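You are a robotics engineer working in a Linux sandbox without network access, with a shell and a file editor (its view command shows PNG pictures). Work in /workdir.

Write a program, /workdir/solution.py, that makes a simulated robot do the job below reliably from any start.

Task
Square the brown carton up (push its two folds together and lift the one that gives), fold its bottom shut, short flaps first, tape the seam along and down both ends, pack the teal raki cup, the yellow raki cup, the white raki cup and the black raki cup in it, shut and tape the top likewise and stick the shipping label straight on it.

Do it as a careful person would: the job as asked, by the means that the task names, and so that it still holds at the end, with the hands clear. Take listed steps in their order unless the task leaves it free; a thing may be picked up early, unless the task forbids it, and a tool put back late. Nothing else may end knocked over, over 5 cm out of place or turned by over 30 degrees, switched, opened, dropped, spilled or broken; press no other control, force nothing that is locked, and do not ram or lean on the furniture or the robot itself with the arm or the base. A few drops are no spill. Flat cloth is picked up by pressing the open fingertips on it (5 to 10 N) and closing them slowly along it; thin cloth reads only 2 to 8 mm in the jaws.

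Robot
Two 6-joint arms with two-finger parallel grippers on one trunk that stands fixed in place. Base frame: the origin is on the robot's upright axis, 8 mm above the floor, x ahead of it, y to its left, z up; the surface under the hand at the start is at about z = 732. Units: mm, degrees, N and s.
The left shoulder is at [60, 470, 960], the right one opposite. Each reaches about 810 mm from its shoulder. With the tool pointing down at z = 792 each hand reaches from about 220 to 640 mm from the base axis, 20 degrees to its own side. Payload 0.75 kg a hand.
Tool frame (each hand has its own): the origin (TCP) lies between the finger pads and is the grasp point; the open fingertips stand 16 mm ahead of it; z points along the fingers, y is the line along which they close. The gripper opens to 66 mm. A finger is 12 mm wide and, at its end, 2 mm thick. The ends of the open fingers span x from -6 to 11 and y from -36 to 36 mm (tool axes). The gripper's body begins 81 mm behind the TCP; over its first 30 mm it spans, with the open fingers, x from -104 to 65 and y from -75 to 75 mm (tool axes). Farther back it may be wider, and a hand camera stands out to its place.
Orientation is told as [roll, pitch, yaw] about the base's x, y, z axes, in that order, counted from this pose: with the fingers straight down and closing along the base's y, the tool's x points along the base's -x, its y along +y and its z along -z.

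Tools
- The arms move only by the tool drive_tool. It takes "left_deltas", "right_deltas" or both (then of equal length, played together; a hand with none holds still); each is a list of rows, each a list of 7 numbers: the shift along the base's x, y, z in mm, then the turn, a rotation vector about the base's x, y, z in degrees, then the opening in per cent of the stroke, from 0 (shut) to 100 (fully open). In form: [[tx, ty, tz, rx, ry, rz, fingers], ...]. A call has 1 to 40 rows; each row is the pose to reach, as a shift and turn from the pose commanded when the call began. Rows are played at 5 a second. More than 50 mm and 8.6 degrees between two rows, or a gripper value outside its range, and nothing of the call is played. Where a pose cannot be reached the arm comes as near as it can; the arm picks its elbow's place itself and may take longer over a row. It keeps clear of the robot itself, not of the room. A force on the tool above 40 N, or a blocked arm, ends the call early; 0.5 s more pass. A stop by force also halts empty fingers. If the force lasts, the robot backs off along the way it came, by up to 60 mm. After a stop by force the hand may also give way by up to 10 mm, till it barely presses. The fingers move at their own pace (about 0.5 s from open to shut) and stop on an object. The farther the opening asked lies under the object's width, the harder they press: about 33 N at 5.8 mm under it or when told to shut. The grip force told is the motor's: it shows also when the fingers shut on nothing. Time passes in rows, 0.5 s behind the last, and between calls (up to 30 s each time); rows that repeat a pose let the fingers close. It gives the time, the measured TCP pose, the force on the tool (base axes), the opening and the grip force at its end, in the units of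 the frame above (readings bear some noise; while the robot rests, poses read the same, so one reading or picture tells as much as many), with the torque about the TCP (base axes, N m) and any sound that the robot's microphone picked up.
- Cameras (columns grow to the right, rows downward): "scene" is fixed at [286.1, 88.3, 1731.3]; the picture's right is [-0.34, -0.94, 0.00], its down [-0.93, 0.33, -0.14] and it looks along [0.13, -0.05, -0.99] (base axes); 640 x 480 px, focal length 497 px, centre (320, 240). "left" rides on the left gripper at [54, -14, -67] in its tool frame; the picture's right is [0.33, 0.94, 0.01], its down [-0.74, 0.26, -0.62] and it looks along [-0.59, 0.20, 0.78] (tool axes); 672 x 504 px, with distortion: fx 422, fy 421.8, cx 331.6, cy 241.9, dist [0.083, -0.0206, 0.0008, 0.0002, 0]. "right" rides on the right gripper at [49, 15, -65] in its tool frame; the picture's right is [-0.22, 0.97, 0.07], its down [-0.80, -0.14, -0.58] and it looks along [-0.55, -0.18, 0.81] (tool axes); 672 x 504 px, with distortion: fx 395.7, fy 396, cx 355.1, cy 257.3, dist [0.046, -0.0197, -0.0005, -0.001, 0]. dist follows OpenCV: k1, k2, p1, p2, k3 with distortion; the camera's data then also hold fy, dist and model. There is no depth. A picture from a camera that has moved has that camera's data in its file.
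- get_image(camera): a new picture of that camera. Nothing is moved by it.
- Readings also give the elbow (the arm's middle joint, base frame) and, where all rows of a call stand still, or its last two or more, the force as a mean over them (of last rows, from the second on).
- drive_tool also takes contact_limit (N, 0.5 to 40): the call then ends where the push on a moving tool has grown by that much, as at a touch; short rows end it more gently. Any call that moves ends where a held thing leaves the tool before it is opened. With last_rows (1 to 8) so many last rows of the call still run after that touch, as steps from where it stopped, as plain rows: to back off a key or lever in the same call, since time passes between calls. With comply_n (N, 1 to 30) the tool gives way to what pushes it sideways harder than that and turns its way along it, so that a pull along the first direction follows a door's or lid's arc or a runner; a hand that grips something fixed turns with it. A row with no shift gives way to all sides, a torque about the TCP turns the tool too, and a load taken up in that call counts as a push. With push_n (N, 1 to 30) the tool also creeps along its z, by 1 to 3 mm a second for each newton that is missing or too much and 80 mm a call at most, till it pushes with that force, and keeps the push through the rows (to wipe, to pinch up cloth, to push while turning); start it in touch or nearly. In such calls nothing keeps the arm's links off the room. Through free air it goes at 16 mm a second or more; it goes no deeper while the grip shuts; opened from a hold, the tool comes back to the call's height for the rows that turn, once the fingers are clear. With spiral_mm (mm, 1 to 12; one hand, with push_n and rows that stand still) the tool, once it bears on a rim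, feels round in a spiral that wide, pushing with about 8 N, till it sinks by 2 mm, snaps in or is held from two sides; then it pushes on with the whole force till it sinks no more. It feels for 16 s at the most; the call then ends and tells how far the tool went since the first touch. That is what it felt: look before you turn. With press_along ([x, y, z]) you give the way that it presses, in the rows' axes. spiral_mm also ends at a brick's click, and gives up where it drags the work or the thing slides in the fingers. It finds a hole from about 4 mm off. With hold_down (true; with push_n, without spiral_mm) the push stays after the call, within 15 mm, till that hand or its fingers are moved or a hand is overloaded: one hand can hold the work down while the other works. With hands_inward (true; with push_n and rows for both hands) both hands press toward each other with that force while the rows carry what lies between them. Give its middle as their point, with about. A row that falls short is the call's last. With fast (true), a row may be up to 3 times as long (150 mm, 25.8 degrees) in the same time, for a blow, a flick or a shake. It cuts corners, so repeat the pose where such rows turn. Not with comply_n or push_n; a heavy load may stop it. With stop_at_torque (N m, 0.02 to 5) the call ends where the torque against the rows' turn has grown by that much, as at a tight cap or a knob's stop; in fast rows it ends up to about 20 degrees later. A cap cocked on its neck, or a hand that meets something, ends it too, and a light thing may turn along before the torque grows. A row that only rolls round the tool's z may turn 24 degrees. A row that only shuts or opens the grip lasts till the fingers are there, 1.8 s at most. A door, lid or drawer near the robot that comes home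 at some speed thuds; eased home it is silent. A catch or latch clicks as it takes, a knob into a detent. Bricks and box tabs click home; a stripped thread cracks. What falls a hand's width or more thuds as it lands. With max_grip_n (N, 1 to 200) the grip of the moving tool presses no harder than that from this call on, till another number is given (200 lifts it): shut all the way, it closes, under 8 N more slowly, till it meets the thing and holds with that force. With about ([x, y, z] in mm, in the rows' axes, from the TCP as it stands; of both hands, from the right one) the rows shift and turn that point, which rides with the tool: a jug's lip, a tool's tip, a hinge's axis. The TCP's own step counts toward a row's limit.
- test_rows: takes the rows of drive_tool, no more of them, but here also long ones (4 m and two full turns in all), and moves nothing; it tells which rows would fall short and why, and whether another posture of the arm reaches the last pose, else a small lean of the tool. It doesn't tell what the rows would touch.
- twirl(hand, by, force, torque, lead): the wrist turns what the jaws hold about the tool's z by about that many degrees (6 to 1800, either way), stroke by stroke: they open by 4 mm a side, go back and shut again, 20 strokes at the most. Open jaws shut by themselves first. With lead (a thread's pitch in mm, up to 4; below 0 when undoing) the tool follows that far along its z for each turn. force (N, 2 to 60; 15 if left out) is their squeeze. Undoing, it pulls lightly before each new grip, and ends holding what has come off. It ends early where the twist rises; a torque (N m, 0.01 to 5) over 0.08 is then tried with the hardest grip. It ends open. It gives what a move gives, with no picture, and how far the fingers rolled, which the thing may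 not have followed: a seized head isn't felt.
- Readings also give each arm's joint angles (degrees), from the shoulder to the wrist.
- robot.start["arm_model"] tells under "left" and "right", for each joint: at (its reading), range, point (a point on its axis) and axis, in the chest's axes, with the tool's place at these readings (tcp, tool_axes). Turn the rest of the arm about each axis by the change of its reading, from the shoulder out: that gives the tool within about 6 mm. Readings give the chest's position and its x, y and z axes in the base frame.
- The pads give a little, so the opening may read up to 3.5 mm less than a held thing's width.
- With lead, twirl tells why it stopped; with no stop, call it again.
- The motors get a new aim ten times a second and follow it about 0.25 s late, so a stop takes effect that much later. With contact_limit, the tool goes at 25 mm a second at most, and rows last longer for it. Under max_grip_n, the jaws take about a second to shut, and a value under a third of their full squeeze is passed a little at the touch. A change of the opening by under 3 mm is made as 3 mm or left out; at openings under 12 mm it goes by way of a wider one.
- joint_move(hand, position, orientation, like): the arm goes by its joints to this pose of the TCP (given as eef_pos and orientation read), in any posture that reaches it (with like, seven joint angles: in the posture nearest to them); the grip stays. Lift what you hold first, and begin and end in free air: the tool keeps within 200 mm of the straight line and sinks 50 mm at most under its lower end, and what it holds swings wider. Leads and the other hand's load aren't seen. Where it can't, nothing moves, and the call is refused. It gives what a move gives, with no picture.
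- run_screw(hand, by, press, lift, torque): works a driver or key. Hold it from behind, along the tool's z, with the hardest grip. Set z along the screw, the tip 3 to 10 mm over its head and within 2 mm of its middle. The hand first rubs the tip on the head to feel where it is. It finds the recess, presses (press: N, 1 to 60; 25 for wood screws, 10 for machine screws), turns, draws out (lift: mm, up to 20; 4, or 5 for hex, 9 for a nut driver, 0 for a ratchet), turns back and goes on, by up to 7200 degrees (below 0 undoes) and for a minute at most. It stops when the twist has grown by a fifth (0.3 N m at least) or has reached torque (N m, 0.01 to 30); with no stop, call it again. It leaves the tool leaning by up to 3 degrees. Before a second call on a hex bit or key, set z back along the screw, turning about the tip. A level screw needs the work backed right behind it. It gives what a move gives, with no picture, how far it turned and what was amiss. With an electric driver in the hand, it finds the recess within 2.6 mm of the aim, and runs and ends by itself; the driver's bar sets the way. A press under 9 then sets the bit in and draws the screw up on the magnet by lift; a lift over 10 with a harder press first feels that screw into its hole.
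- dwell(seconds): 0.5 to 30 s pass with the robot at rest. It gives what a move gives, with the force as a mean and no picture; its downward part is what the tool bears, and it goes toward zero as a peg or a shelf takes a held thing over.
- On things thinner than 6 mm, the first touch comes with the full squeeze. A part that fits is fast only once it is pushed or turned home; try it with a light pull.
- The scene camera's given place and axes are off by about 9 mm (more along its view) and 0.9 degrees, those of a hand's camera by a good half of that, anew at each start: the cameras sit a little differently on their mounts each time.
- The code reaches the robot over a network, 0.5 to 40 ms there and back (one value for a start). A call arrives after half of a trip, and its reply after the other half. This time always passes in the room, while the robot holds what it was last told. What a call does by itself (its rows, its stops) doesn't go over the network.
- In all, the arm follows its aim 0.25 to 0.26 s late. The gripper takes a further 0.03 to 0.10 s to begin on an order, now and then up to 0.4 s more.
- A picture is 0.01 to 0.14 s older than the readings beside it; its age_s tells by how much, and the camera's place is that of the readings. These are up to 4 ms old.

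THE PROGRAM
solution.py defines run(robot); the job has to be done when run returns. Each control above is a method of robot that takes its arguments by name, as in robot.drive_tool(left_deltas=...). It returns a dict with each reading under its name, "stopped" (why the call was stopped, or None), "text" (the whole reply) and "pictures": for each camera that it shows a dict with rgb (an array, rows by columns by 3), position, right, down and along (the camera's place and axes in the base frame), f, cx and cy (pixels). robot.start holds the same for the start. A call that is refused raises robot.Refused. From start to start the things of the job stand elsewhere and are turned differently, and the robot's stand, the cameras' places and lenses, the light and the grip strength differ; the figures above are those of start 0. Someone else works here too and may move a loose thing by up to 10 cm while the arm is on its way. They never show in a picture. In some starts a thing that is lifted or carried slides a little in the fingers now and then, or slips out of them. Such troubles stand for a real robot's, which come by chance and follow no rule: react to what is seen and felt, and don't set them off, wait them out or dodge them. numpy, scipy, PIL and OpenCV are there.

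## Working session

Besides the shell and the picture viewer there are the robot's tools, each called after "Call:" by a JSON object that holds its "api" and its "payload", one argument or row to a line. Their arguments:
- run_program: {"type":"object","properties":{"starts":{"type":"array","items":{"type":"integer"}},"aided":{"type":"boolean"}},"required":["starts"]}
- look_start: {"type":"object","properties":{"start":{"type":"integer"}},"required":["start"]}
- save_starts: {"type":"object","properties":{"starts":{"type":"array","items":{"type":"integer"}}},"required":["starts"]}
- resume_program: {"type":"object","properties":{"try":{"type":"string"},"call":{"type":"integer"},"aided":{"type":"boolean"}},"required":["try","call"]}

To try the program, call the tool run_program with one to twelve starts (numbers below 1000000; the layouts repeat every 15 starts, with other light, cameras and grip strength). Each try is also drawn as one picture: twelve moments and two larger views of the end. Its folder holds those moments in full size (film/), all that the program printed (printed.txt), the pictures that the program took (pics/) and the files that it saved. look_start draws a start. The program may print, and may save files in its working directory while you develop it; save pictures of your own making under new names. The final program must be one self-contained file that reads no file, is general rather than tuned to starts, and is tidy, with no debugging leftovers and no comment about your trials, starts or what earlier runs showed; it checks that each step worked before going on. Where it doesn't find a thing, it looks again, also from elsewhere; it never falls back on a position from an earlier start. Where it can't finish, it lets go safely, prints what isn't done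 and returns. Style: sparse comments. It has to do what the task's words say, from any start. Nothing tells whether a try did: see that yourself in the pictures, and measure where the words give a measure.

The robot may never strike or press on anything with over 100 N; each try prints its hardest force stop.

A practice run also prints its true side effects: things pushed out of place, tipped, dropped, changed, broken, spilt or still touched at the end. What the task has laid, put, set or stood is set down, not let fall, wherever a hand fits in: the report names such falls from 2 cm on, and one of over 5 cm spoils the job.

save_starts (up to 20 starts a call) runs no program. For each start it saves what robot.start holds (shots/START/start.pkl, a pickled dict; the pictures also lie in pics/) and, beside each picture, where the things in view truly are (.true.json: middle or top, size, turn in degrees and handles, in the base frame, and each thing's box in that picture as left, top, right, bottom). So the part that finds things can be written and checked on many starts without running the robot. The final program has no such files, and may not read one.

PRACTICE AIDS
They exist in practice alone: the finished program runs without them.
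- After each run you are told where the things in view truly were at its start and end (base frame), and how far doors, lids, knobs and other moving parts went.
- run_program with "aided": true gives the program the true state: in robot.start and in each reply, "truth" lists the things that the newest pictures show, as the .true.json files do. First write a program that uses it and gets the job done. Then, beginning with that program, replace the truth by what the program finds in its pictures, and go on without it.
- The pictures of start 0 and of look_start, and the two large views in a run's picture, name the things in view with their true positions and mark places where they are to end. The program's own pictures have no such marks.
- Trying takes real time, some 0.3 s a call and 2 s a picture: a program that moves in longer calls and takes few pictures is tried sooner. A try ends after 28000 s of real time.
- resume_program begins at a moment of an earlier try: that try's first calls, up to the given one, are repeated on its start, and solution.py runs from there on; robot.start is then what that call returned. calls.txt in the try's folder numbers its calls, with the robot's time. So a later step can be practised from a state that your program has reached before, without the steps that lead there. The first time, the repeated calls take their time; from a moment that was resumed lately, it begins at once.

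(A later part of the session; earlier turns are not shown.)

```bash
cd /workdir && cat src/30_camera.py src/35_calibration.py src/40_carton.py src/45_vision.py
```

```text
# ----------------------------------------------------------------- cameras

FINGER = np.linspace([[-6, -1, 17.5], [9, -1, 17.5], [9, 3.5, 17.5], [-6, 3.5, 17.5]],
                     [[-33, -1, -55], [36, -1, -55], [36, 33, -55], [-33, 33, -55]], 8).reshape(-1, 3)


class View:
    """A hand camera's picture with its lens and its pose (x right, y down, z along)."""

    def __init__(self, picture, arm, other):
        self.rgb = picture["rgb"]
        self.focal = vec(picture["f"], picture.get("fy", picture["f"]))
        self.centre = vec(picture["cx"], picture["cy"])
        self.lens = np.array(picture.get("dist", np.zeros(5)), float)
        self.arm, self.q, self.width = arm, arm.q, arm.width
        self.mount = inv(arm.links(arm.q)[3]) @ camera_place(picture)
        self.balls = [*zip(*other.shape(other.q, other.width)),
                      *zip(at(arm.pose, arm.held_shape[:, :3]), arm.held_shape[:, 3])]
        self.develop()

    def develop(self):
        """Works out the pose, the colours relative to white and where the robot is not in the way."""
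        self.pose = self.arm.camera(self.q, self.mount)
        self.tones = np.float32(self.rgb / self.arm.white)
        self.clear = np.ones(self.rgb.shape[:2], np.uint8)
        for side in (1, -1):
            finger = at(self.arm.fk(self.q), (FINGER + Y * self.width / 2) * [1, side, 1])
            cv2.fillConvexPoly(self.clear, cv2.convexHull(np.int32(self.project(finger))), 0)
        for middle, radius in self.balls:
            local = at(inv(self.pose), middle)
            if local[2] > 1.5 * radius:
                rim = at(frame(local, local, X), ring(0, 0, 0, 1.2 * radius))
                cv2.fillConvexPoly(self.clear, cv2.convexHull(np.int32(self.pixels(rim))), 0)

    def pixels(self, local):
        depth = np.maximum(local[..., 2], 1e-3)
        x, y = np.clip(local[..., 0] / depth, -9, 9), np.clip(local[..., 1] / depth, -9, 9)
        k1, k2, p1, p2, _ = self.lens
        r2 = np.minimum(x * x + y * y, 2)
        k = 1 + k1 * r2 + k2 * r2 * r2
        bent = np.stack([x * k + 2 * p1 * x * y + p2 * (r2 + 2 * x * x),
                         y * k + 2 * p2 * x * y + p1 * (r2 + 2 * y * y)], -1)
        return bent * self.focal + self.centre

    def project(self, points):
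        return self.pixels(at(inv(self.pose), points))

    def bearings(self, pixels):
        K = np.array([[self.focal[0], 0, self.centre[0]], [0, self.focal[1], self.centre[1]], [0, 0, 1]])
        flat = cv2.undistortPoints(np.array(pixels, float).reshape(-1, 1, 2), K, self.lens).reshape(-1, 2)
        return unit(np.c_[flat, np.ones(len(flat))])

    def sample(self, points, image):
        """An image's values at a grid of points in the room."""
        where = self.project(points).astype(np.float32)
        return cv2.remap(image, where[..., 0], where[..., 1], cv2.INTER_LINEAR)
# ------------------------------------------------------------- calibration

REST = vec(-10, -35, 125, 0, 70, 0)
# Postures with widely differing joint angles from which the hand cameras see the table and the leaflet.
SURVEY = {
    "left": [[-17, 26, 120, 93, 88, -29], [36, 26, 94, 128, -28, -90], [35, 36, 55, -18, 79, -70],
             [-37, -45, 162, -74, -56, -123], [29, 28, 63, -161, -41, -73], [23, -3, 143, -62, -31, 101],
             [48, 0, 132, -78, 28, 24], [41, 56, 26, -30, 80, 78], [71, 33, 95, -58, 98, 21]],
    "right": [[35, 10, 132, 118, 55, -70], [68, 55, 44, 150, -31, -90], [60, 45, 55, 134, -60, 101],
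              [54, 44, 56, 102, -36, 91], [43, 42, 47, 39, 41, 105], [51, 49, 50, -17, 32, 75],
              [76, 36, 84, -69, 74, 28], [41, 23, 124, -14, -61, 140], [13, 20, 68, -119, -79, -131]]}
# Usual errors of an arm's joints, base and camera.
ARM_DOUBT = vec(1, 0.6, 0.6, 3, 1.5, 2.5, 5, 3, 1.5, 5, 3, 5, 0.4, 0.4, 0.4)


def features(view):
    grey = cv2.cvtColor(view.rgb, cv2.COLOR_RGB2GRAY)
    finder = cv2.SIFT_create(1200, 4, 0.025, 10, 1.4, enable_precise_upscale=True)
    dark = ndimage.binary_dilation(ndimage.binary_opening(grey < 80, iterations=4), iterations=4)
    points, looks = finder.detectAndCompute(grey, np.uint8(~dark))
    small = [i for i, p in enumerate(points) if p.size < 12]
    if len(small) < 10:
        return None
    return view.bearings([points[i].pt for i in small]), np.sqrt(looks[small] / looks[small].sum(1, keepdims=True))


def ray_miss(a, b, baseline):
    """The angle by which two rays fail to meet, in about pixels."""
    normal_a, normal_b = np.cross(baseline, a), np.cross(baseline, b)
    return 400 * (normal_a * b).sum(-1) / np.hypot(norm(normal_a), norm(normal_b))


def match(views):
    """Rays that show the same spot: two arrays of view numbers, two of directions in their cameras."""
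    found = [features(view) for view in views]
    pairs = []
    for i, j in itertools.combinations([k for k, f in enumerate(found) if f], 2):
        (rays_a, looks_a), (rays_b, looks_b) = found[i], found[j]
        unlike = 1 - looks_a @ looks_b.T
        partner, nearest = unlike.argmin(1), np.partition(unlike, 1, axis=1)
        keep = (nearest[:, 0] < 0.7 * nearest[:, 1]) & (unlike.argmin(0)[partner] == np.arange(len(partner)))
        a, b = rays_a[keep], rays_b[partner[keep]]
        A, B = views[i].pose, views[j].pose
        keep = np.abs(ray_miss(along(A, a), along(B, b), origin(B) - origin(A))) < 60
        if keep.sum() >= 12:
            a, b = a[keep], b[keep]
            agree = cv2.findEssentialMat(a[:, :2] / a[:, 2:], b[:, :2] / b[:, 2:], np.eye(3), cv2.RANSAC, 0.99, 0.003)[1]
            if agree is not None and agree.sum() >= 12:
                agree = agree.ravel() > 0
                pairs.append((np.full(agree.sum(), i), np.full(agree.sum(), j), a[agree], b[agree]))
    if len(pairs) < 30:
        raise Failed("the cameras show too little to find the arms' errors")
    return [np.concatenate(part) for part in zip(*pairs)]


def calibrate(arms, views):
    """Sets the arms' errors so that all views agree, and each camera's white. Returns the spots seen."""
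    i, j, a, b = match(views)
    angles, mounts = np.array([view.q for view in views]), np.array([view.mount for view in views])

    def rays(scaled):
        cameras = np.zeros_like(mounts)
        for arm, errors in zip(arms, scaled.reshape(2, -1) * ARM_DOUBT):
            arm.offsets, arm.base_error, arm.camera_error = np.split(errors, [6, 9])
            own = [view.arm is arm for view in views]
            cameras[own] = arm.camera(angles[own], mounts[own])
        return along(cameras[i], a[:, None])[:, 0], along(cameras[j], b[:, None])[:, 0], origin(cameras)

    def misses(scaled):
        ra, rb, eyes = rays(scaled)
        return ray_miss(ra, rb, eyes[j] - eyes[i])

    scaled = np.zeros(2 * len(ARM_DOUBT))
    for spread in (20, 5, 1.5, 0.5):
        scaled = least_squares(lambda s: np.r_[np.arcsinh(misses(s) / spread).clip(-3, 3) * 0.4, s], scaled,
                               loss="soft_l1", max_nfev=12).x
    met = np.abs(misses(scaled)) < 0.7
    if met.mean() < 0.5:
        raise Failed("the cameras' views do not agree")
    for arm in arms:
        colours = np.vstack([view.rgb[::8, ::8].reshape(-1, 3) for view in views if view.arm is arm])
        arm.white = np.median(colours[colours.min(1) >= np.percentile(colours.min(1), 55)], 0)
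    for view in views:
        view.develop()
    ra, rb, eyes = rays(scaled)
    normal = np.cross(ra, rb)
    depth = (np.cross(eyes[j] - eyes[i], rb) * normal).sum(1) / (normal ** 2).sum(1)
    return (eyes[i] + ra * depth[:, None])[met & (norm(normal) > 0.25) & (depth > 0)]
# ------------------------------------------------------------------ carton

LENGTH, WIDTH, CARD, FLAP = 190.0, 140.0, 3.5, 70.8
SHUT_HEIGHT, OPEN_HEIGHT = 47.5, 116.4
FRONT, RIGHT, BACK, LEFT = SIDES = range(4)
CREASES = (45.7, 41.7, 45.7, 41.7)
FLAT = 2.0
# The folds to which the flaps spring back: the short ones creased, then the front one, then all.
CREASED, HALF_SHUT, SHUT, TAPED = (0, 56, 0, 56), (41, 87, 5, 87), (48, 87, 48, 87), (90, 90, 90, 90)


class Carton:
    """Its frame lies in the middle: x toward the right wall, y toward the back wall, z toward the mouth.

    The mouth is the end that is worked on. The folds are its four flaps' angles; the other end is open or sealed.
    """

    def __init__(self, pose, shear, folds=(0, 0, 0, 0), sealed=False):
        self.pose, self.shear, self.folds, self.sealed = pose, shear, np.array(folds, float), sealed

    @staticmethod
    def lying(base, shear):
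        """The carton with the middle of its front wall on base and the mouth toward that frame's -y."""
        return Carton(base @ shift(WIDTH / 2 * cos(shear), 0, CARD + WIDTH / 2 * sin(shear)) @ turn(0, 90), shear)

    @property
    def base(self):
        return self.wall(FRONT) @ turn(0, 180) @ shift(0, 0, -CARD / 2)

    @property
    def foot(self):
        return SHUT_HEIGHT if self.sealed else OPEN_HEIGHT

    def but(self, **changes):
        return Carton(**{**vars(self), **changes})

    def wall(self, side):
        """The frame in the middle of a wall's card: z outward, y toward the mouth."""
        if side % 2:
            middle = place(LENGTH / 2, 0, 0, self.shear)
        else:
            middle = shift(-WIDTH / 2 * vec(cos(self.shear), sin(self.shear), 0))
        return self.pose @ turn(2, side // 2 * 180) @ middle @ turn(0, 90) @ shift(0, 0, CARD / 2)

    def flap(self, side, fold=None, end=1):
        """The frame in the middle of a flap's crease: z outward, y toward its free edge."""
        fold = self.folds[..., side] if fold is None else fold
        return self.wall(side) @ turn(2, 90 - 90 * end) @ shift(0, CREASES[side], 0) @ turn(0, -fold)

    def panels(self):
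        boxes = []
        for side in SIDES:
            half = vec((WIDTH if side % 2 else LENGTH) / 2, CREASES[side], CARD / 2)
            boxes.append((self.wall(side), half))
            for hinge in (self.flap(side), self.flap(side, 90 * self.sealed, -1)):
                boxes.append((hinge @ shift(0, FLAP / 2, 0), vec(half[0] - 2.9, FLAP / 2, CARD / 2)))
        return boxes
# ------------------------------------------------------------------ vision

CORNERS = grid([-1, 1], [-1, 1], [-1, 1]).reshape(-1, 3)


def corners(boxes):
    return [at(pose, CORNERS * half) for pose, half in boxes]


def ring(x, y, z, radius):
    angles = np.arange(0, 361, 10)
    return vec(x + radius * cos(angles), y + radius * sin(angles), z)


def stroke(*points):
    return np.vstack([np.linspace(a, b, int(norm(np.subtract(b, a)) / 4) + 2) for a, b in zip(points, points[1:])])


def rectangle(x0, y0, x1, y1, z):
    return stroke((x0, y0, z), (x1, y0, z), (x1, y1, z), (x0, y1, z), (x0, y0, z))


def edges(outline):
    """The middles and directions of the short pieces that make up a list of lines."""
    a, b = np.vstack([line[:-1] for line in outline]), np.vstack([line[1:] for line in outline])
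    long = norm(b - a) > 0.1
    return (a + b)[long] / 2, unit(b - a)[long]


def climb(score, start, spread, rounds=16, count=50):
    """The values near start that score best; score rates many rows of values at once."""
    random = np.random.default_rng(0)
    best, scatter = np.zeros(len(start)), np.eye(len(start))
    for _ in range(rounds):
        tries = random.multivariate_normal(best, scatter, count)
        good = tries[np.argsort(score(start + tries * spread))[-count // 5:]]
        scatter = 0.5 * scatter + 0.5 * (good - best).T @ (good - best) / len(good)
        best = good.mean(0)
    return start + best * spread


def edge_map(views, points):
    """Edges that the views agree on in a level grid of points, as complex numbers of twice their angle."""
    total, count = 0, 0.7
    for view in views:
        seen = ndimage.binary_erosion(view.sample(points, view.clear) > 0, iterations=2)
        picture = view.sample(points, cv2.GaussianBlur(np.sqrt(view.tones), (0, 0), 1))
        slope = (cv2.Sobel(picture, -1, 0, 1) + 1j * cv2.Sobel(picture, -1, 1, 0)) ** 2
        slope = slope.mean(-1)
        total, count = total + seen * slope / (np.abs(slope) + 0.04), count + seen
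    return total / count


def search(views, outline, points, yaws):
    """How well the outline fits at each of a level grid of points, and at which of the yaws."""
    found = edge_map(views, points)
    cell = points[1, 0, 0] - points[0, 0, 0]
    middles, directions = edges(outline)
    reach = int(norm(middles[:, :2]).max() / cell) + 3
    fits = []
    for yaw in yaws:
        where, d = np.round(at(turn(2, yaw), middles) / cell).astype(int) + reach, along(turn(2, yaw), directions)
        stamp = np.zeros((2 * reach + 1,) * 2, complex)
        np.add.at(stamp, (where[:, 0], where[:, 1]), (d[:, 1] + 1j * d[:, 0]) ** 2 / len(d))
        fits.append(ndimage.gaussian_filter(fftconvolve(found, stamp[::-1, ::-1], "same").real, 0.6))
    return np.max(fits, 0), np.asarray(yaws)[np.argmax(fits, 0)]


def best_place(views, outline, points, yaws):
    fit, yaw = search(views, outline, points, yaws)
    k = np.unravel_index(fit.argmax(), fit.shape)
    return place(*points[k], yaw[k]), fit[k]


def contrast(views, outline, poses, reach=0.8):
    """How sharply the pictures change across a level outline at each of the poses."""
    middles, directions = edges(outline)
    sides = [at(poses, middles + side * np.cross(directions, Z)) for side in (-reach, reach)]
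    total = 0
    for view in views:
        inner, outer = [np.sqrt(view.sample(side, view.tones)) for side in sides]
        total += (np.tanh(3 * norm(inner - outer)) * view.sample(sides[0], view.clear)).mean(-1)
    return total / len(views)


def cover(views, weights, solids):
    """The sum of each view's weights under the outline of convex solids, for many tries of them at once."""
    total = np.zeros(len(solids[0]))
    for view, weight in zip(views, weights):
        scale = len(weight) / len(view.rgb)
        drawn = [np.int32(((view.project(solid) + 0.5) * scale - 0.5) * 16) for solid in solids]
        for k in range(len(total)):
            mask = np.zeros(weight.shape, np.uint8)
            for solid in drawn:
                cv2.fillConvexPoly(mask, cv2.convexHull(solid[k]), 1, shift=4)
            total[k] += cv2.mean(weight, mask)[0] * cv2.countNonZero(mask) / scale ** 2
    return total
```

```bash
cd /workdir && cat src/50_things.py src/60_holds.py
```

```text
# ------------------------------------------------------------------ things

LEAFLET_SLOPE = 54.0
SLOTS = [stroke((x, end * 50, 12), (x, end * 110, 12)) for x in (42, 48) for end in (-1, 1)]

CUP_HEIGHT, CUP_RADIUS = 50.0, 24.0
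CUP_BOXES = [([-21, -21, 0], [21, 21, 52])]
CUP_OUTLINE = [ring(0, 0, CUP_HEIGHT - 1, 21.7), ring(0, 0, CUP_HEIGHT - 1, 18)]
# Its edges: height, radius, the way that they face along the axis.
CUP_RINGS = ((0, 15.5, -1), (13.5, 24, -1), (38, 24.5, 0), (50, 22.7, 1))

# The gun's x runs along its handle, its y toward the side of the roll.
GUN_LIES = 29.0
GUN_MIDDLE, ROLLER = vec(114, 15, -2), vec(234, -33, 0)
GUN_OUTLINE = [ring(130, 26, 24.5, 54), ring(130, 26, 24.5, 38), ring(234, -33, 25, 12), rectangle(-61, -11, 66, 11, 12)]
GUN_IN_HAND = [ring(130, 26, 24.5, 54)[13:24], ring(130, 26, -22.5, 54)[17:24], stroke((71, -6, 13), (71, 6, 13)),
               stroke((55, 20, -25), (55, 40, -25))]
GUN_PLATE = [stroke(*vec([56, 160, 238, 231, 191, 56, 56], [40, 39, -31, -41, -31, -14, 40], -29))]
GUN_BOXES = [([-61, -12, -16], [70, 12, 16]), ([66, -28, -29], [184, 80, 29]), ([180, -45, -29], [246, 10, 29])]

LABEL_LIES = 75.0
LABEL_OUTLINE = [rectangle(-57, -38, 57, 38, 0)]
FEEDER_BOXES = [([-35, -60, -75], [86, 60, 1]), ([-57, -38, -3], [57, 38, 1])]


def level(z, middle=(450, 80), half=(270, 600), cell=2.0):
    return grid(*[m + np.arange(-h, h + 1, cell) for m, h in zip(middle, half)], [z])[:, :, 0]


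def find_leaflet(spots):
    """The frame in the middle of the leaflet's foot, its x pointing away from the robot."""
    spots = spots[(spots[:, 2] > 790) & (spots[:, 0] > 560)]
    yaws = np.arange(-40, 40, 0.5)
    feet = at(turn(2, -yaws), spots)
    feet[..., 0] -= (feet[..., 2] - 700) * cos(LEAFLET_SLOPE) / sin(LEAFLET_SLOPE)
    on = np.abs(feet[..., 0] - np.median(feet[..., 0], 1)[:, None]) < 3
    k = on.sum(1).argmax()
    x, y, _ = feet[k, on[k]].T
    return turn(2, yaws[k]) @ shift(x.mean(), np.percentile(y, [1, 99]).mean(), 700)


def bare_table(views, points):
    """Where most views show the table's own colour."""
    votes = -0.3
    for view in views:
        r, g, b = np.moveaxis(cv2.blur(view.tones, (3, 3)), 2, 0)
        grey = (r < 1.27 * b) & (b < 1.25 * r) & (g > 0.42)
        steep = unit(origin(view.pose) - points)[..., 2] ** 2
        votes += steep * view.sample(points, np.float32(1.5 * grey - 0.5) * view.clear)
    return votes > 0


def brownness(view, backdrop):
    """1 where the picture shows card, -1 where it does not, 0 where that cannot be told."""
    r, g, b = np.moveaxis(cv2.blur(view.tones, (3, 3)), 2, 0)
    weight = np.clip((r - 1.27 * b) / 0.08, -1, 1)
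    pixels = grid(np.arange(2, len(r), 4), np.arange(2, len(r.T), 4))[..., ::-1]
    far = at(view.pose, 3000 * view.bearings(pixels)).reshape(pixels.shape[:2] + (3,))
    doubtful = cv2.resize(np.uint8(hidden(backdrop, far, origin(view.pose))), r.shape[::-1]) > 0
    doubtful |= (r > 1.6 * g + 0.1) | (g > 2.1 * b + 0.15)
    return np.where(doubtful, np.minimum(weight, 0), weight) * view.clear


def agreement(views, backdrop, carton):
    """How well the carton covers the brown in the views (up to 1)."""
    weights = [brownness(view, backdrop) for view in views]
    brown, known = [np.maximum(w, 0) for w in weights], [np.abs(w) for w in weights]
    panels, around = [corners([(pose[None], half + more) for pose, half in carton.panels()]) for more in (0, 12)]
    inside = cover(views, brown, panels)[0]
    return inside / (cover(views, brown, around)[0] + cover(views, known, panels)[0] - inside + 500)


def fit_carton(views, backdrop, guesses, spread, wander=0):
    """The carton that best covers the brown in the views, and how well it does.

    The spread is that of x, y, z, heading and shear. With wander it is also sought that far off.
    """
    weights = [brownness(view, backdrop) for view in views]
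    small = [cv2.resize(weight, None, fx=0.25, fy=0.25, interpolation=cv2.INTER_AREA) for weight in weights]

    def varied(carton, values):
        pose = shift(origin(carton.pose) + values[..., :3]) @ turn(2, values[..., 3]) @ shift(-origin(carton.pose))
        loose = carton.shear > FLAT and not carton.sealed
        return carton.but(pose=pose @ carton.pose, shear=carton.shear + loose * values[..., 4])

    def covered(carton, values, maps):
        return cover(views, maps, corners(varied(carton, values).panels()))

    def improved(carton, maps, share, rounds):
        def score(values):
            return covered(carton, values, maps) - 40 * ((values / np.maximum(spread, 1)) ** 2).sum(1)
        return varied(carton, climb(score, np.zeros(5), share * vec(*spread), rounds))

    if wander:
        steps = np.arange(-wander, wander + 1, 30)
        tries = grid(steps, steps, [0], np.arange(-90, 90, 22.5), [0]).reshape(-1, 5)
        guesses = [varied(guess, tries[covered(guess, tries, small).argmax()]) for guess in guesses]
    guesses = [improved(improved(guess, small, 1, 12), small, 0.6, 12) for guess in guesses]
    still = np.zeros((1, 5))
    carton = improved(max(guesses, key=lambda guess: covered(guess, still, small)), weights, 0.25, 16)
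    return carton, agreement(views, backdrop, carton)


def find_flat_carton(views, backdrop, z, z_spread):
    guess = Carton.lying(place(430, 210, z, -90), FLAT)
    carton, fit = fit_carton(views, backdrop, [guess], (12, 12, z_spread, 8, 0), 240)
    middle = carton.pose @ turn(0, -90)
    bases = middle @ turn(2, vec(0, 180)) @ turn(0, 90) @ inv(Carton.lying(np.eye(4), FLAT).pose)
    return bases[contrast(views, SLOTS, bases).argmax()], fit


def sharpened(views, outline, pose, spread=(1.5, 1.5, 0, 1.5)):
    values = climb(lambda v: contrast(views, outline, pose @ place(*v.T)), np.zeros(4), vec(*spread), 10)
    return pose @ place(*values)


def colour_at(views, points):
    seen = np.vstack([view.sample(points[None], view.tones)[view.sample(points[None], view.clear) > 0]
                      for view in views])
    return np.median(seen, 0) + 0.01 if len(seen) else np.full(3, np.nan)


def taped(views, carton):
    """Whether tape, which is redder than card, shows all along the top seam and down both ends."""
    seam = seam_of(carton)
    faces = [(seam @ shift((LENGTH / 2 + CARD) * end, 0, 0) @ turn(1, 90 * end), end * vec(10, 20, 30)) for end in (-1, 1)]
    for face, places in faces + [(seam, range(-85, 86, 17))]:
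        view = max(views, key=lambda view: unit(origin(view.pose) - origin(face)) @ face[:3, 2])
        for s in places:
            on, beside = [colour_at([view], at(face, vec(s, y, 0))) for y in (np.r_[-14:15], np.r_[-55:-38, 38:55])]
            STATE.setdefault('red', []).append(round(100 * on[0] / on[1] / beside[0] * beside[1]) if on[0] + beside[0] > 0 else 0)  # DEV
            if on[0] / on[1] < 1.045 * beside[0] / beside[1]:
                return False
    return True


def find_gun(views, points):
    pose, fit = best_place(views, GUN_OUTLINE, points + (GUN_LIES + 22) * Z, np.arange(-180, 180, 2.0))
    return sharpened(views, GUN_OUTLINE, pose @ shift(0, 0, -22), (1.5, 1.5, 0, 0.7)), fit


def gun_grip(x, z, pitch):
    """A hand on the gun's handle, in the gun's frame."""
    return shift(x, 0, z) @ turn(1, 90 + pitch) @ turn(2, 180)


def find_grip(own, others, hand):
    """How the gun has slid and swung in the hand, from that hand's view and others of its plate."""
    def score(values):
        poses = hand @ inv(shift(0, values[:, 3], 0) @ gun_grip(*values.T[:3]))
        return contrast([own], GUN_IN_HAND, poses) + 2 * contrast(others, GUN_PLATE, poses, 2)

    for view in (own, *others):
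        view.balls = []
        view.develop()
    tries = grid(np.arange(20, 61, 1.5), np.arange(-9, 10, 1.5), np.arange(22, 66, 1.0), [-3, 0]).reshape(-1, 4)
    best = climb(score, tries[score(tries).argmax()], vec(1, 1, 1, 1))
    return shift(0, best[3], 0) @ gun_grip(*best[:3]), score(best[None])[0]


def find_label(views, points):
    pose, fit = best_place(views, LABEL_OUTLINE, points, np.arange(-90, 90, 3.0))
    return sharpened(views, LABEL_OUTLINE, pose), fit


def cup_name(colour):
    r, g, b = colour
    if g > 1.35 * r + 0.03:
        return "teal"
    if r > 1.7 * b + 0.08:
        return "yellow"
    return "white" if g > 0.45 else "black"


def find_cup(views, points, name, taken):
    """The foot of the upright cup of that colour, outside the boxes that are taken, and how well it shows."""
    fit, _ = search(views, CUP_OUTLINE, points + (CUP_HEIGHT - 1) * Z, [0])
    fit[gap_to(taken, points + 25 * Z) < 10] = 0
    peaks = np.argwhere((fit == ndimage.maximum_filter(fit, 21)) & (fit > 0.15))
    for k in sorted(map(tuple, peaks), key=lambda k: -fit[k])[:6]:
        foot = sharpened(views, CUP_OUTLINE, shift(points[k]), (1, 1, 0, 0))
        if cup_name(colour_at(views, at(foot, ring(0, 0, CUP_HEIGHT, 19.8)))) == name:
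            return foot, fit[k]
    return None, 0


def cup_likeness(views, poses, reach):
    """How sharply the views show a cup's edges, and its brown sleeve between them, at each of the poses."""
    z, radius, end = np.repeat(CUP_RINGS, 24, 0).T
    out = vec(cos(15 * np.arange(len(z))), sin(15 * np.arange(len(z))), 0)
    points, tangents = at(poses, radius[:, None] * out + z[:, None] * Z), along(poses, np.cross(Z, out))
    sleeve = at(poses, 24 * out + (17 + 0.35 * z[:, None]) * Z)
    total, count = 0, 20
    for view in views:
        eye = unit(origin(view.pose) - points)
        side, face = (along(poses, out) * eye).sum(-1) > 0, end * (poses[:, None, :3, 2] * eye).sum(-1) > 0.5
        seen = (side | face) * view.sample(points, view.clear)
        shades = cv2.GaussianBlur(np.log(view.tones + 0.08), (0, 0), 0.7 * reach)
        a, b = [view.sample(points + step * unit(np.cross(tangents, eye)), shades) for step in (-reach, reach)]
        not_brown = view.sample(sleeve, np.float32(view.tones[..., 0] < 1.5 * view.tones[..., 2]))
        total, count = total + (seen * (np.tanh(1.5 * norm(a - b)) - 0.5 * side * not_brown)).sum(-1), count + seen.sum(-1)
    return total / count


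def tumbled(x, y, z, yaw, tilt):
    """A cup over a point of the table, its mouth tilted from up toward the yaw."""
    return place(x, y, z + CUP_RADIUS, yaw) @ turn(1, tilt) @ shift(0, 0, -CUP_HEIGHT / 2)


def tilt_of(cup):
    return 90 - 90 * round(cup[2, 2])


def find_fallen_cup(views, points):
    """The pose of a cup that lies or stands, either way up, at one of the points, and how well it shows."""
    turns = [(yaw, 90) for yaw in range(0, 360, 12)] + [(0, 0), (0, 180)]
    tries = [np.c_[points, np.tile(angles, (len(points), 1))] for angles in turns]
    fits = [cup_likeness(views, tumbled(*values.T), 2.5) for values in tries]
    best = np.array([climb(lambda v: cup_likeness(views, tumbled(*v.T), 1.2), tries[k][fits[k].argmax()], vec(2, 2, 0.5, 4, 1), 10)
                     for k in np.argsort(np.max(fits, 1))[-6:]])
    fits = cup_likeness(views, tumbled(*best.T), 1.2)
    STATE['fits'] = np.c_[best, 100 * fits]  # DEV
    x, y, _, yaw, tilt = best[fits.argmax()]
    return tumbled(x, y, points[0, 2], yaw, 90 * round(tilt / 90)), fits.max()


def brown_spot(views, backdrop, points, allowed):
    """The allowed point of a grid that the views agree most to be brown, and how much they do."""
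    seen = [view.sample(points, brownness(view, backdrop)) for view in views]
    brown = allowed * ndimage.gaussian_filter(np.sum(seen, 0) / (np.abs(seen).sum(0) + 0.5), 2)
    return points[np.unravel_index(brown.argmax(), brown.shape)], brown.max()
# ------------------------------------------------- how the hands take hold

GUN_HOLDS = {pitch: shift(0, 0, vec(110, 0)) @ gun_grip(49, 0, pitch) for pitch in (49, 57, 66, 75, 85)}
GUN_SHAPE = np.array([[x, 0, 0, 18] for x in range(-50, 70, 25)] + [[205, -15, 0, 27], [234, -33, 0, 20]]
                     + [[130 + 30 * cos(a), 26 + 30 * sin(a), 0, 33] for a in range(0, 360, 60)])
CUP_SHAPE = [[0, 0, z, 25] for z in (17, 33)]
LABEL_SHAPE = [[x, 0, z, 25] for x in (-20, 20) for z in (25, 60, 95)]

# The roller's way: along the seam, above the top, the gun's lean, its push along and up.
TAPE_READY = np.array([[-150, 0, -12, 0, 0], [-122, -39, -31, 0, 0]])
TAPE_UP = np.array([[-110, -15, -30, 4.5, 2], [-110, 0, -29, 4.5, 2], [-109, 14, -27, 3, 2], [-99, 17, -25, 3, 1],
                    [-99, 12, -23, 3, -5], [-88, 12, -20, 2, -13]])
TAPE_ON = np.array([[-70, 12, -5, 1, -10], [-30, 12, 10, 1, -10], [30, 12, 25, 1, -10], [75, 12, 42, 1, -10],
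                    [90, 12, 52, 1, -9], [104, 16, 60, 1, -1], [115, 12, 66, 1, 0], [115, -4, 66, 0.5, -1],
                    [110, -5, 66, -3, -1], [110, -18, 66, -4, -1], [110, -30, 66, -4, -1]])
TAPE_OFF = np.array([[130, -30, 50, 0, 0], [170, -20, 50, 0, 0], [170, 60, 30, 0, 0]])


# The way of the fingertips that hold the label: along it from its middle, above it, their pitch.
LABEL_PEEL = np.array([[-78, 40], [-70, 0], [-43, 0], [-45, 3], [-60, 10], [-85, 30], [-100, 70], [-100, 110]])
LABEL_LAY = np.array([[-39, 80, 10], [-37, 45, 5], [-37, 35, 5], [-38, 28, 8], [-39, 20, 13], [-40, 12, 20], [-41, 8, 27]])
LABEL_LEAVE = np.array([[-70, 9, 27], [-100, 60, 27]])


def poke(base, u, w, side, lean, opening, tilt=0):
    """A hand leaning in from one side (1: right), its lower fingertip u along and w above the base."""
    return base @ shift(u, 0, w) @ turn(0, tilt) @ pointing([0, 0, 0], 90 + 90 * side, 90 - lean, 90 * side) \
        @ shift(0, opening / 2, 0)


def left_fold(base, gap=0, up=0):
    return poke(base, -LENGTH / 2 - 1.5 - gap, up, -1, 45, 0)


def right_fold(base, shear, lean=20, tilt=0, gap=0, up=0):
    return poke(base, LENGTH / 2 + WIDTH * cos(shear) + gap, CARD + WIDTH * sin(shear) + up, 1, lean, STROKE, tilt)


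def lip_pinch(carton, slant, fold=0, pitch=0, back=0):
    """The fingers on both faces of the open back flap, in its middle."""
    hand = frame([0, 0, 0], [-sin(slant), -cos(slant), 0], X) @ shift(0, 0, -back)
    return carton.flap(BACK, fold) @ shift(0, 56, 0) @ turn(0, pitch) @ hand


def dab(arm, points):
    """The fingertips on the points, as steeply as the arm can reach them."""
    out = (points - arm.shoulder)[..., :2]
    pitch = np.interp(norm(out), [590, 650, 710], [78, 63, 49])
    return pointing(points, atan2(out[..., 1], out[..., 0]), pitch, 90 * arm.sign)


def tipping(start, end, angles, foot, lift):
    """Poses of a carton that goes from one spot to another as it tips (0: mouth up, 90: lying, 180: mouth down)."""
    spots = np.concatenate([[start], between(start, end, len(angles) - 1)])
    heights = np.maximum(foot * cos(angles), -OPEN_HEIGHT * cos(angles)) + (WIDTH / 2 + CARD) * sin(angles)
    return spots @ shift(0, 0, heights + lift) @ turn(0, angles)


def short_push(carton, side, fold, gap=0):
    """One finger's pad on the outside of a short flap; the finger's side would slide on it."""
    out, sign = carton.wall(side)[:3, 2], 2 - side
    return pointing(at(carton.flap(side, fold), [0, 60, 2 + gap]), atan2(-out[1], -out[0]), 55,
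                    sign * np.interp(fold, [45, 85], [90, 118])) @ shift(0, 11 * sign, 0)


def short_hold(carton, fold, gap=0):
    """Both fingertips on the right flap, from far out."""
    return pointing(at(carton.flap(RIGHT, fold), [0, 40, 5 + gap]), heading(carton.pose) + 180, 30)


def short_span(carton, fold, gap=0):
    """From above, with one fingertip on each short flap."""
    x, y = carton.pose[:3, 0], carton.pose[:3, 1]
    return frame(at(carton.flap(LEFT, fold), [0, 62.5, 2 + gap]) + 34 * x - 5 * y, -Z, y) @ shift(-TIP)


def long_pinch(carton, side, fold, slant, back=0):
    """The fingers on both faces of a long flap, near its corner."""
    return carton.flap(side, fold) @ frame([77, 52, 0], [-sin(slant), -cos(slant), 0], -Y) @ shift(0, 0, -back)


def clasp(carton, around, gap):
    """Both fingertips on the left wall, steeply enough for their pads to grip it."""
    return carton.wall(LEFT) @ pointing(vec(-45, 0, 3 + gap), around, 77)


def pivot(carton, askew, pitch, gap):
    """The shut fingers opposite the clasp, for the carton to turn about."""
    return pointing(origin(carton.wall(RIGHT) @ shift(45, 0, 5 + gap)), heading(carton.pose) + 180 + askew, pitch)


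def seam_of(carton):
    """The frame in the middle of the shut mouth, its x toward the left wall."""
    return carton.pose @ place(0, 0, SHUT_HEIGHT, 180)


def press(seam, s, aside, h, askew, pitch):
    return seam @ pointing(vec(s, aside, h + 6 * cos(pitch)), askew, pitch)


def gun_on(seam, s, h, lean):
    return seam @ shift(s, 0, h) @ turn(1, lean) @ frame([0, 0, 0], Y, -Z) @ shift(-ROLLER)


def cup_pinch(side, tilt):
    """The fingers on both sides of a cup's wall, toward the cup's y (side 1) or -y."""
    return shift(0, 19.5 * side, CUP_HEIGHT - 1) @ turn(1, 180 - tilt) @ shift(-TIP[0], 0, 0)


def cup_clasp(slant, roll):
    """The fingers round a cup's sleeve, slanting from its mouth (0) toward its foot (180)."""
    return shift(0, 0, 27) @ turn(1, 180 - slant) @ turn(2, roll)


CUP_RIGHTING = [cup_clasp(43, 0), cup_clasp(48, 180)]


def cup_berth(carton, berth):
    """A cup's way down to its place in the carton, leaning so that the gripper misses the flaps."""
    u, w = np.sign(berth)
    spot = carton.pose @ place(*berth, 6 - SHUT_HEIGHT, 90 * w)
    return spot @ shift(0, 0, vec(180, 110, 25, 3)) @ turn(0, -6 * u * w) @ turn(1, vec(6, 3, 0, 0))


def label_pinch(s, h, pitch, askew):
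    return pointing(vec(s, 0, h), 0, pitch, 90) @ shift(TIP) @ turn(1, askew) @ shift(-TIP)
```

```bash
cd /workdir && cat src/70_bench.py
```

```text
# -------------------------------------------------------- what stands where

CUPS = ("teal", "yellow", "white", "black")
MAP_CELL = 4
MAP = level(0, half=(270, 680), cell=MAP_CELL)
# A point of the table and where to look at it from.
TABLE_LOOKS = {
    "left": [(450, 560, -60, -30, 310), (450, 390, -60, 40, 300), (440, 200, -80, 130, 300), (440, 60, 60, 160, 260)],
    "right": [(400, -420, -40, -20, 310), (440, -270, -60, -80, 300), (330, -120, 0, -120, 290),
              (520, -120, -130, -140, 280), (440, 100, -40, -170, 290)]}


class Bench(Motion):
    """Knows where the things on the table are, and keeps that up by looking."""

    def __init__(self, robot):
        super().__init__(robot)
        self.table = 742.0
        self.carton = self.bare = self.gun_home = None
        self.things, self.berths, self.guesses, self.lost = {}, {}, [], []

    def put(self, name, pose):
        self.things[name] = pose
        self.room[name] = [box(pose, *b) for b in {"gun": GUN_BOXES, "label": FEEDER_BOXES}.get(name, CUP_BOXES)]

    def put_carton(self, carton, *others):
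        """Notes how the carton should be now, and how else it may be."""
        self.carton, self.guesses, self.room["carton"] = carton, [carton, *others], carton.panels()

    def put_table(self, top, leaflet, half_width):
        self.room["table"] = [box(np.eye(4), [100, -1900, 600], [1200, 1900, top])]
        self.room["leaflet"] = [box(leaflet @ turn(1, -LEAFLET_SLOPE), [0, -half_width, -200], [400, half_width, 0])]

    def rest(self, *arms):
        for arm in arms or self.arms:
            self.go(arm, REST, STROKE)

    def scan(self, arms):
        views = []
        for arm in arms:
            views += [self.look(arm, vec(x, y, self.table), vec(*eye)) for x, y, *eye in TABLE_LOOKS[arm.name]]
            self.rest(arm)
        return views

    def survey(self):
        self.put_table(845, shift(530, 290, 700), 620)
        for arm in self.arms:
            self.anchor(arm)
        self.rest()
        views, slanted = self.scan(self.arms), []
        for arm in self.arms:
            for q in SURVEY[arm.name]:
                self.go(arm, vec(*q))
                slanted.append(self.picture(arm))
            self.rest(arm)
        leaflet = find_leaflet(calibrate(self.arms, views + slanted))
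        self.put_table(self.table, leaflet, 300)
        base, fit = find_flat_carton(views, self.backdrop(), self.table, 6)
        if fit < 0.85:
            raise Failed("the flat carton is not to be seen")
        self.table = base[2, 3] + 1
        self.put_table(self.table, leaflet, 300)
        self.put_carton(Carton.lying(shift(Z) @ base, FLAT))
        for name in ("gun", "label") + CUPS:
            if not self.spot(name, views + slanted, level(self.table)):
                self.seek(name)
        self.gun_home = self.things["gun"]
        points = MAP + self.table * Z
        known = gap_to(self.obstacles(("table", "leaflet", "trunk", "label")), points + 5 * Z) < 25
        self.bare = ndimage.binary_closing(bare_table(views + slanted, points) | known, iterations=4)

    def backdrop(self):
        """What may show brown without being the carton: the leaflet and the floor before the table."""
        return self.room["leaflet"] + [box(np.eye(4), [-900, -2000, 700], [230, 2000, self.table - 10])]

    def find(self, name, views, points):
        """The thing's pose at one of the points of the table, and how well the views show it."""
        if name == "gun":
            return find_gun(views, points)
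        if name == "label":
            return find_label(views, points + LABEL_LIES * Z)
        return find_cup(views, points, name, self.room["gun"] + self.room["label"] + self.room["leaflet"])

    def spot(self, name, views, points, within=np.inf):
        """Notes the thing's place if the views show it, no farther than within from where it was."""
        pose, fit = self.find(name, views, points)
        self.robot.log('spot', name, len(views), fmt(pose), round(fit, 2), off(self, name, pose))  # DEV
        found = fit > 0.2 and distance(self.things.get(name, pose), pose) < within
        if found:
            self.put(name, pose)
        return found

    def around(self, name):
        return level(self.table, origin(self.things[name])[:2], (300, 300) if name == "gun" else (170, 170))

    def nearest_arm(self, point):
        return min(self.arms, key=lambda arm: norm(point - arm.shoulder) + 150 * (arm is self.left))

    def spot_fallen(self, name, views):
        """Likewise for a cup that is not upright, by its brown sleeve where the table was bare."""
        if name not in CUPS or self.bare is None:
            return False
        known = [(pose, half + 8) for pose, half in self.obstacles(("table", "trunk", "label", name))]
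        point, brown = brown_spot(views, known + self.backdrop(), MAP + (self.table + 30) * Z, self.bare)
        self.robot.log('brown', point, round(brown, 2))  # DEV
        if brown < 0.1:
            return False
        arm = self.nearest_arm(point)
        views = [self.look(arm, point, vec(x, y * arm.sign, z)) for x, y, z in ((-120, 0, 170), (20, -120, 170), (20, 70, 200))]
        pose, fit = find_fallen_cup(views, level(self.table, point[:2], (18, 18), 3).reshape(-1, 3))
        self.robot.log('fallen', at(pose, [0, 0, 25]), pose[:3, 2], round(fit, 2), cuplog(self, name))  # DEV
        if fit > 0.27:
            self.put(name, pose)
        return fit > 0.27

    def spot_packed(self, name):
        """Notes where the cup is in the open carton, if a look into it shows it."""
        pose, floor = self.carton.pose, self.table + 2 * CARD
        self.rest(self.left)
        views = [self.look(self.right, at(pose, [u, 0, -20]), along(pose, [30 - u, w, 280]))
                 for u, w in ((-40, -30), (40, 0), (0, 30))]
        cup, fit = find_cup(views, level(floor, origin(pose)[:2], (130, 130)), name, [])
        if fit < 0.2:
            points = grid(np.arange(-70, 71, 4), np.arange(-44, 45, 4), [floor - pose[2, 3]]).reshape(-1, 3)
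            cup, fit = find_fallen_cup(views, at(pose, points[self.elbow_room(points) > 44]))
        self.robot.log('inside', at(cup, [0, 0, 25]), cup[:3, 2], round(fit, 2), cuplog(self, name))  # DEV
        berth = at(inv(pose) @ cup, CUP_HEIGHT / 2 * Z)
        if fit > 0.2 and (np.abs(berth[:2]) < [LENGTH / 2, WIDTH / 2]).all():
            self.berths[name] = berth
        return name in self.berths

    def elbow_room(self, points):
        """How far points in the carton are from the middle of the nearest cup in it."""
        return np.min([norm(points[..., :2] - berth[:2]) for berth in (200 * X, *self.berths.values())], 0)

    def seek(self, name):
        """Looks for a thing from above its last place, then all over the table."""
        if name in self.things:
            middle = at(self.things[name], GUN_MIDDLE if name == "gun" else 20 * Z)
            arm = self.nearest_arm(middle)
            views = [self.look(arm, middle, vec(x, -80 * arm.sign, 270)) for x in (-100, 20)]
            if self.spot(name, views, self.around(name)) or self.spot_fallen(name, views):
                return
        self.rest()
        views = self.scan(self.arms)
        if not (self.spot(name, views, level(self.table)) or self.spot_fallen(name, views)):
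            raise Failed(f"the {name} is not to be seen")

    def approach(self, name, arm, holds, opening, rolls=(0,)):
        """Brings the hand before a thing, ready for one of the holds {key: poses in the thing's frame}."""
        def come():
            return self.reach(arm, {k: self.things[name] @ poses for k, poses in holds.items()}, opening, (name,), rolls)

        for _ in range(4):
            thing, key = self.things[name], come()
            if self.spot(name, [self.picture(arm)], self.around(name), 12):
                return key
            self.seek(name)
            if distance(thing, self.things[name]) < 12:
                return come()
        raise Failed(f"the {name} does not stay in its place")

    def see_carton(self, arms=None):
        """Finds the carton anew, near one of the guesses."""
        arms = arms or [arm for arm in self.arms if not arm.held]
        carton = self.carton
        for wander in (0, 120, 240):
            middle = origin(carton.pose)
            views = [self.look(arm, middle, vec(x, -y * arm.sign, z)) for arm in arms
                     for x, y, z in ((-90, 150, 390), (0, 330, 280))]
            carton, fit = fit_carton(views, self.backdrop(), self.guesses, (15, 15, 0, 6, 5), wander)
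            self.robot.log('carton', fmt(carton.pose), round(carton.shear), carton.folds.round(), round(fit, 2), coff(self, carton))  # DEV
            if fit > 0.82:
                self.put_carton(carton)
                return views
        raise Failed("the carton does not look as it should")

    def close_in(self, plan, arms):
        """Brings the hands before the carton as plan does, and sees that it is still there."""
        for _ in range(3):
            carton = self.carton
            chosen = plan(carton)
            fit = agreement([self.picture(arm) for arm in arms], self.backdrop(), carton)
            self.robot.log('close in', round(fit, 2))  # DEV
            if fit > 0.8:
                return chosen
            self.see_carton()
            if distance(carton.pose, self.carton.pose) < 8:
                return plan(self.carton)
        raise Failed("the carton does not stay in its place")

    def spare(self, points, busy, ignore):
        """How far points of the table are from its edge, from things on it and from the busy boxes."""
        cells = (points[..., :2] - MAP[0, 0, :2]) / MAP_CELL
        bare = ndimage.map_coordinates(ndimage.distance_transform_edt(self.bare), np.moveaxis(cells, -1, 0), order=1)
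        return np.minimum(MAP_CELL * bare, gap_to(self.obstacles(("table", "trunk") + ignore) + list(busy), points))
```

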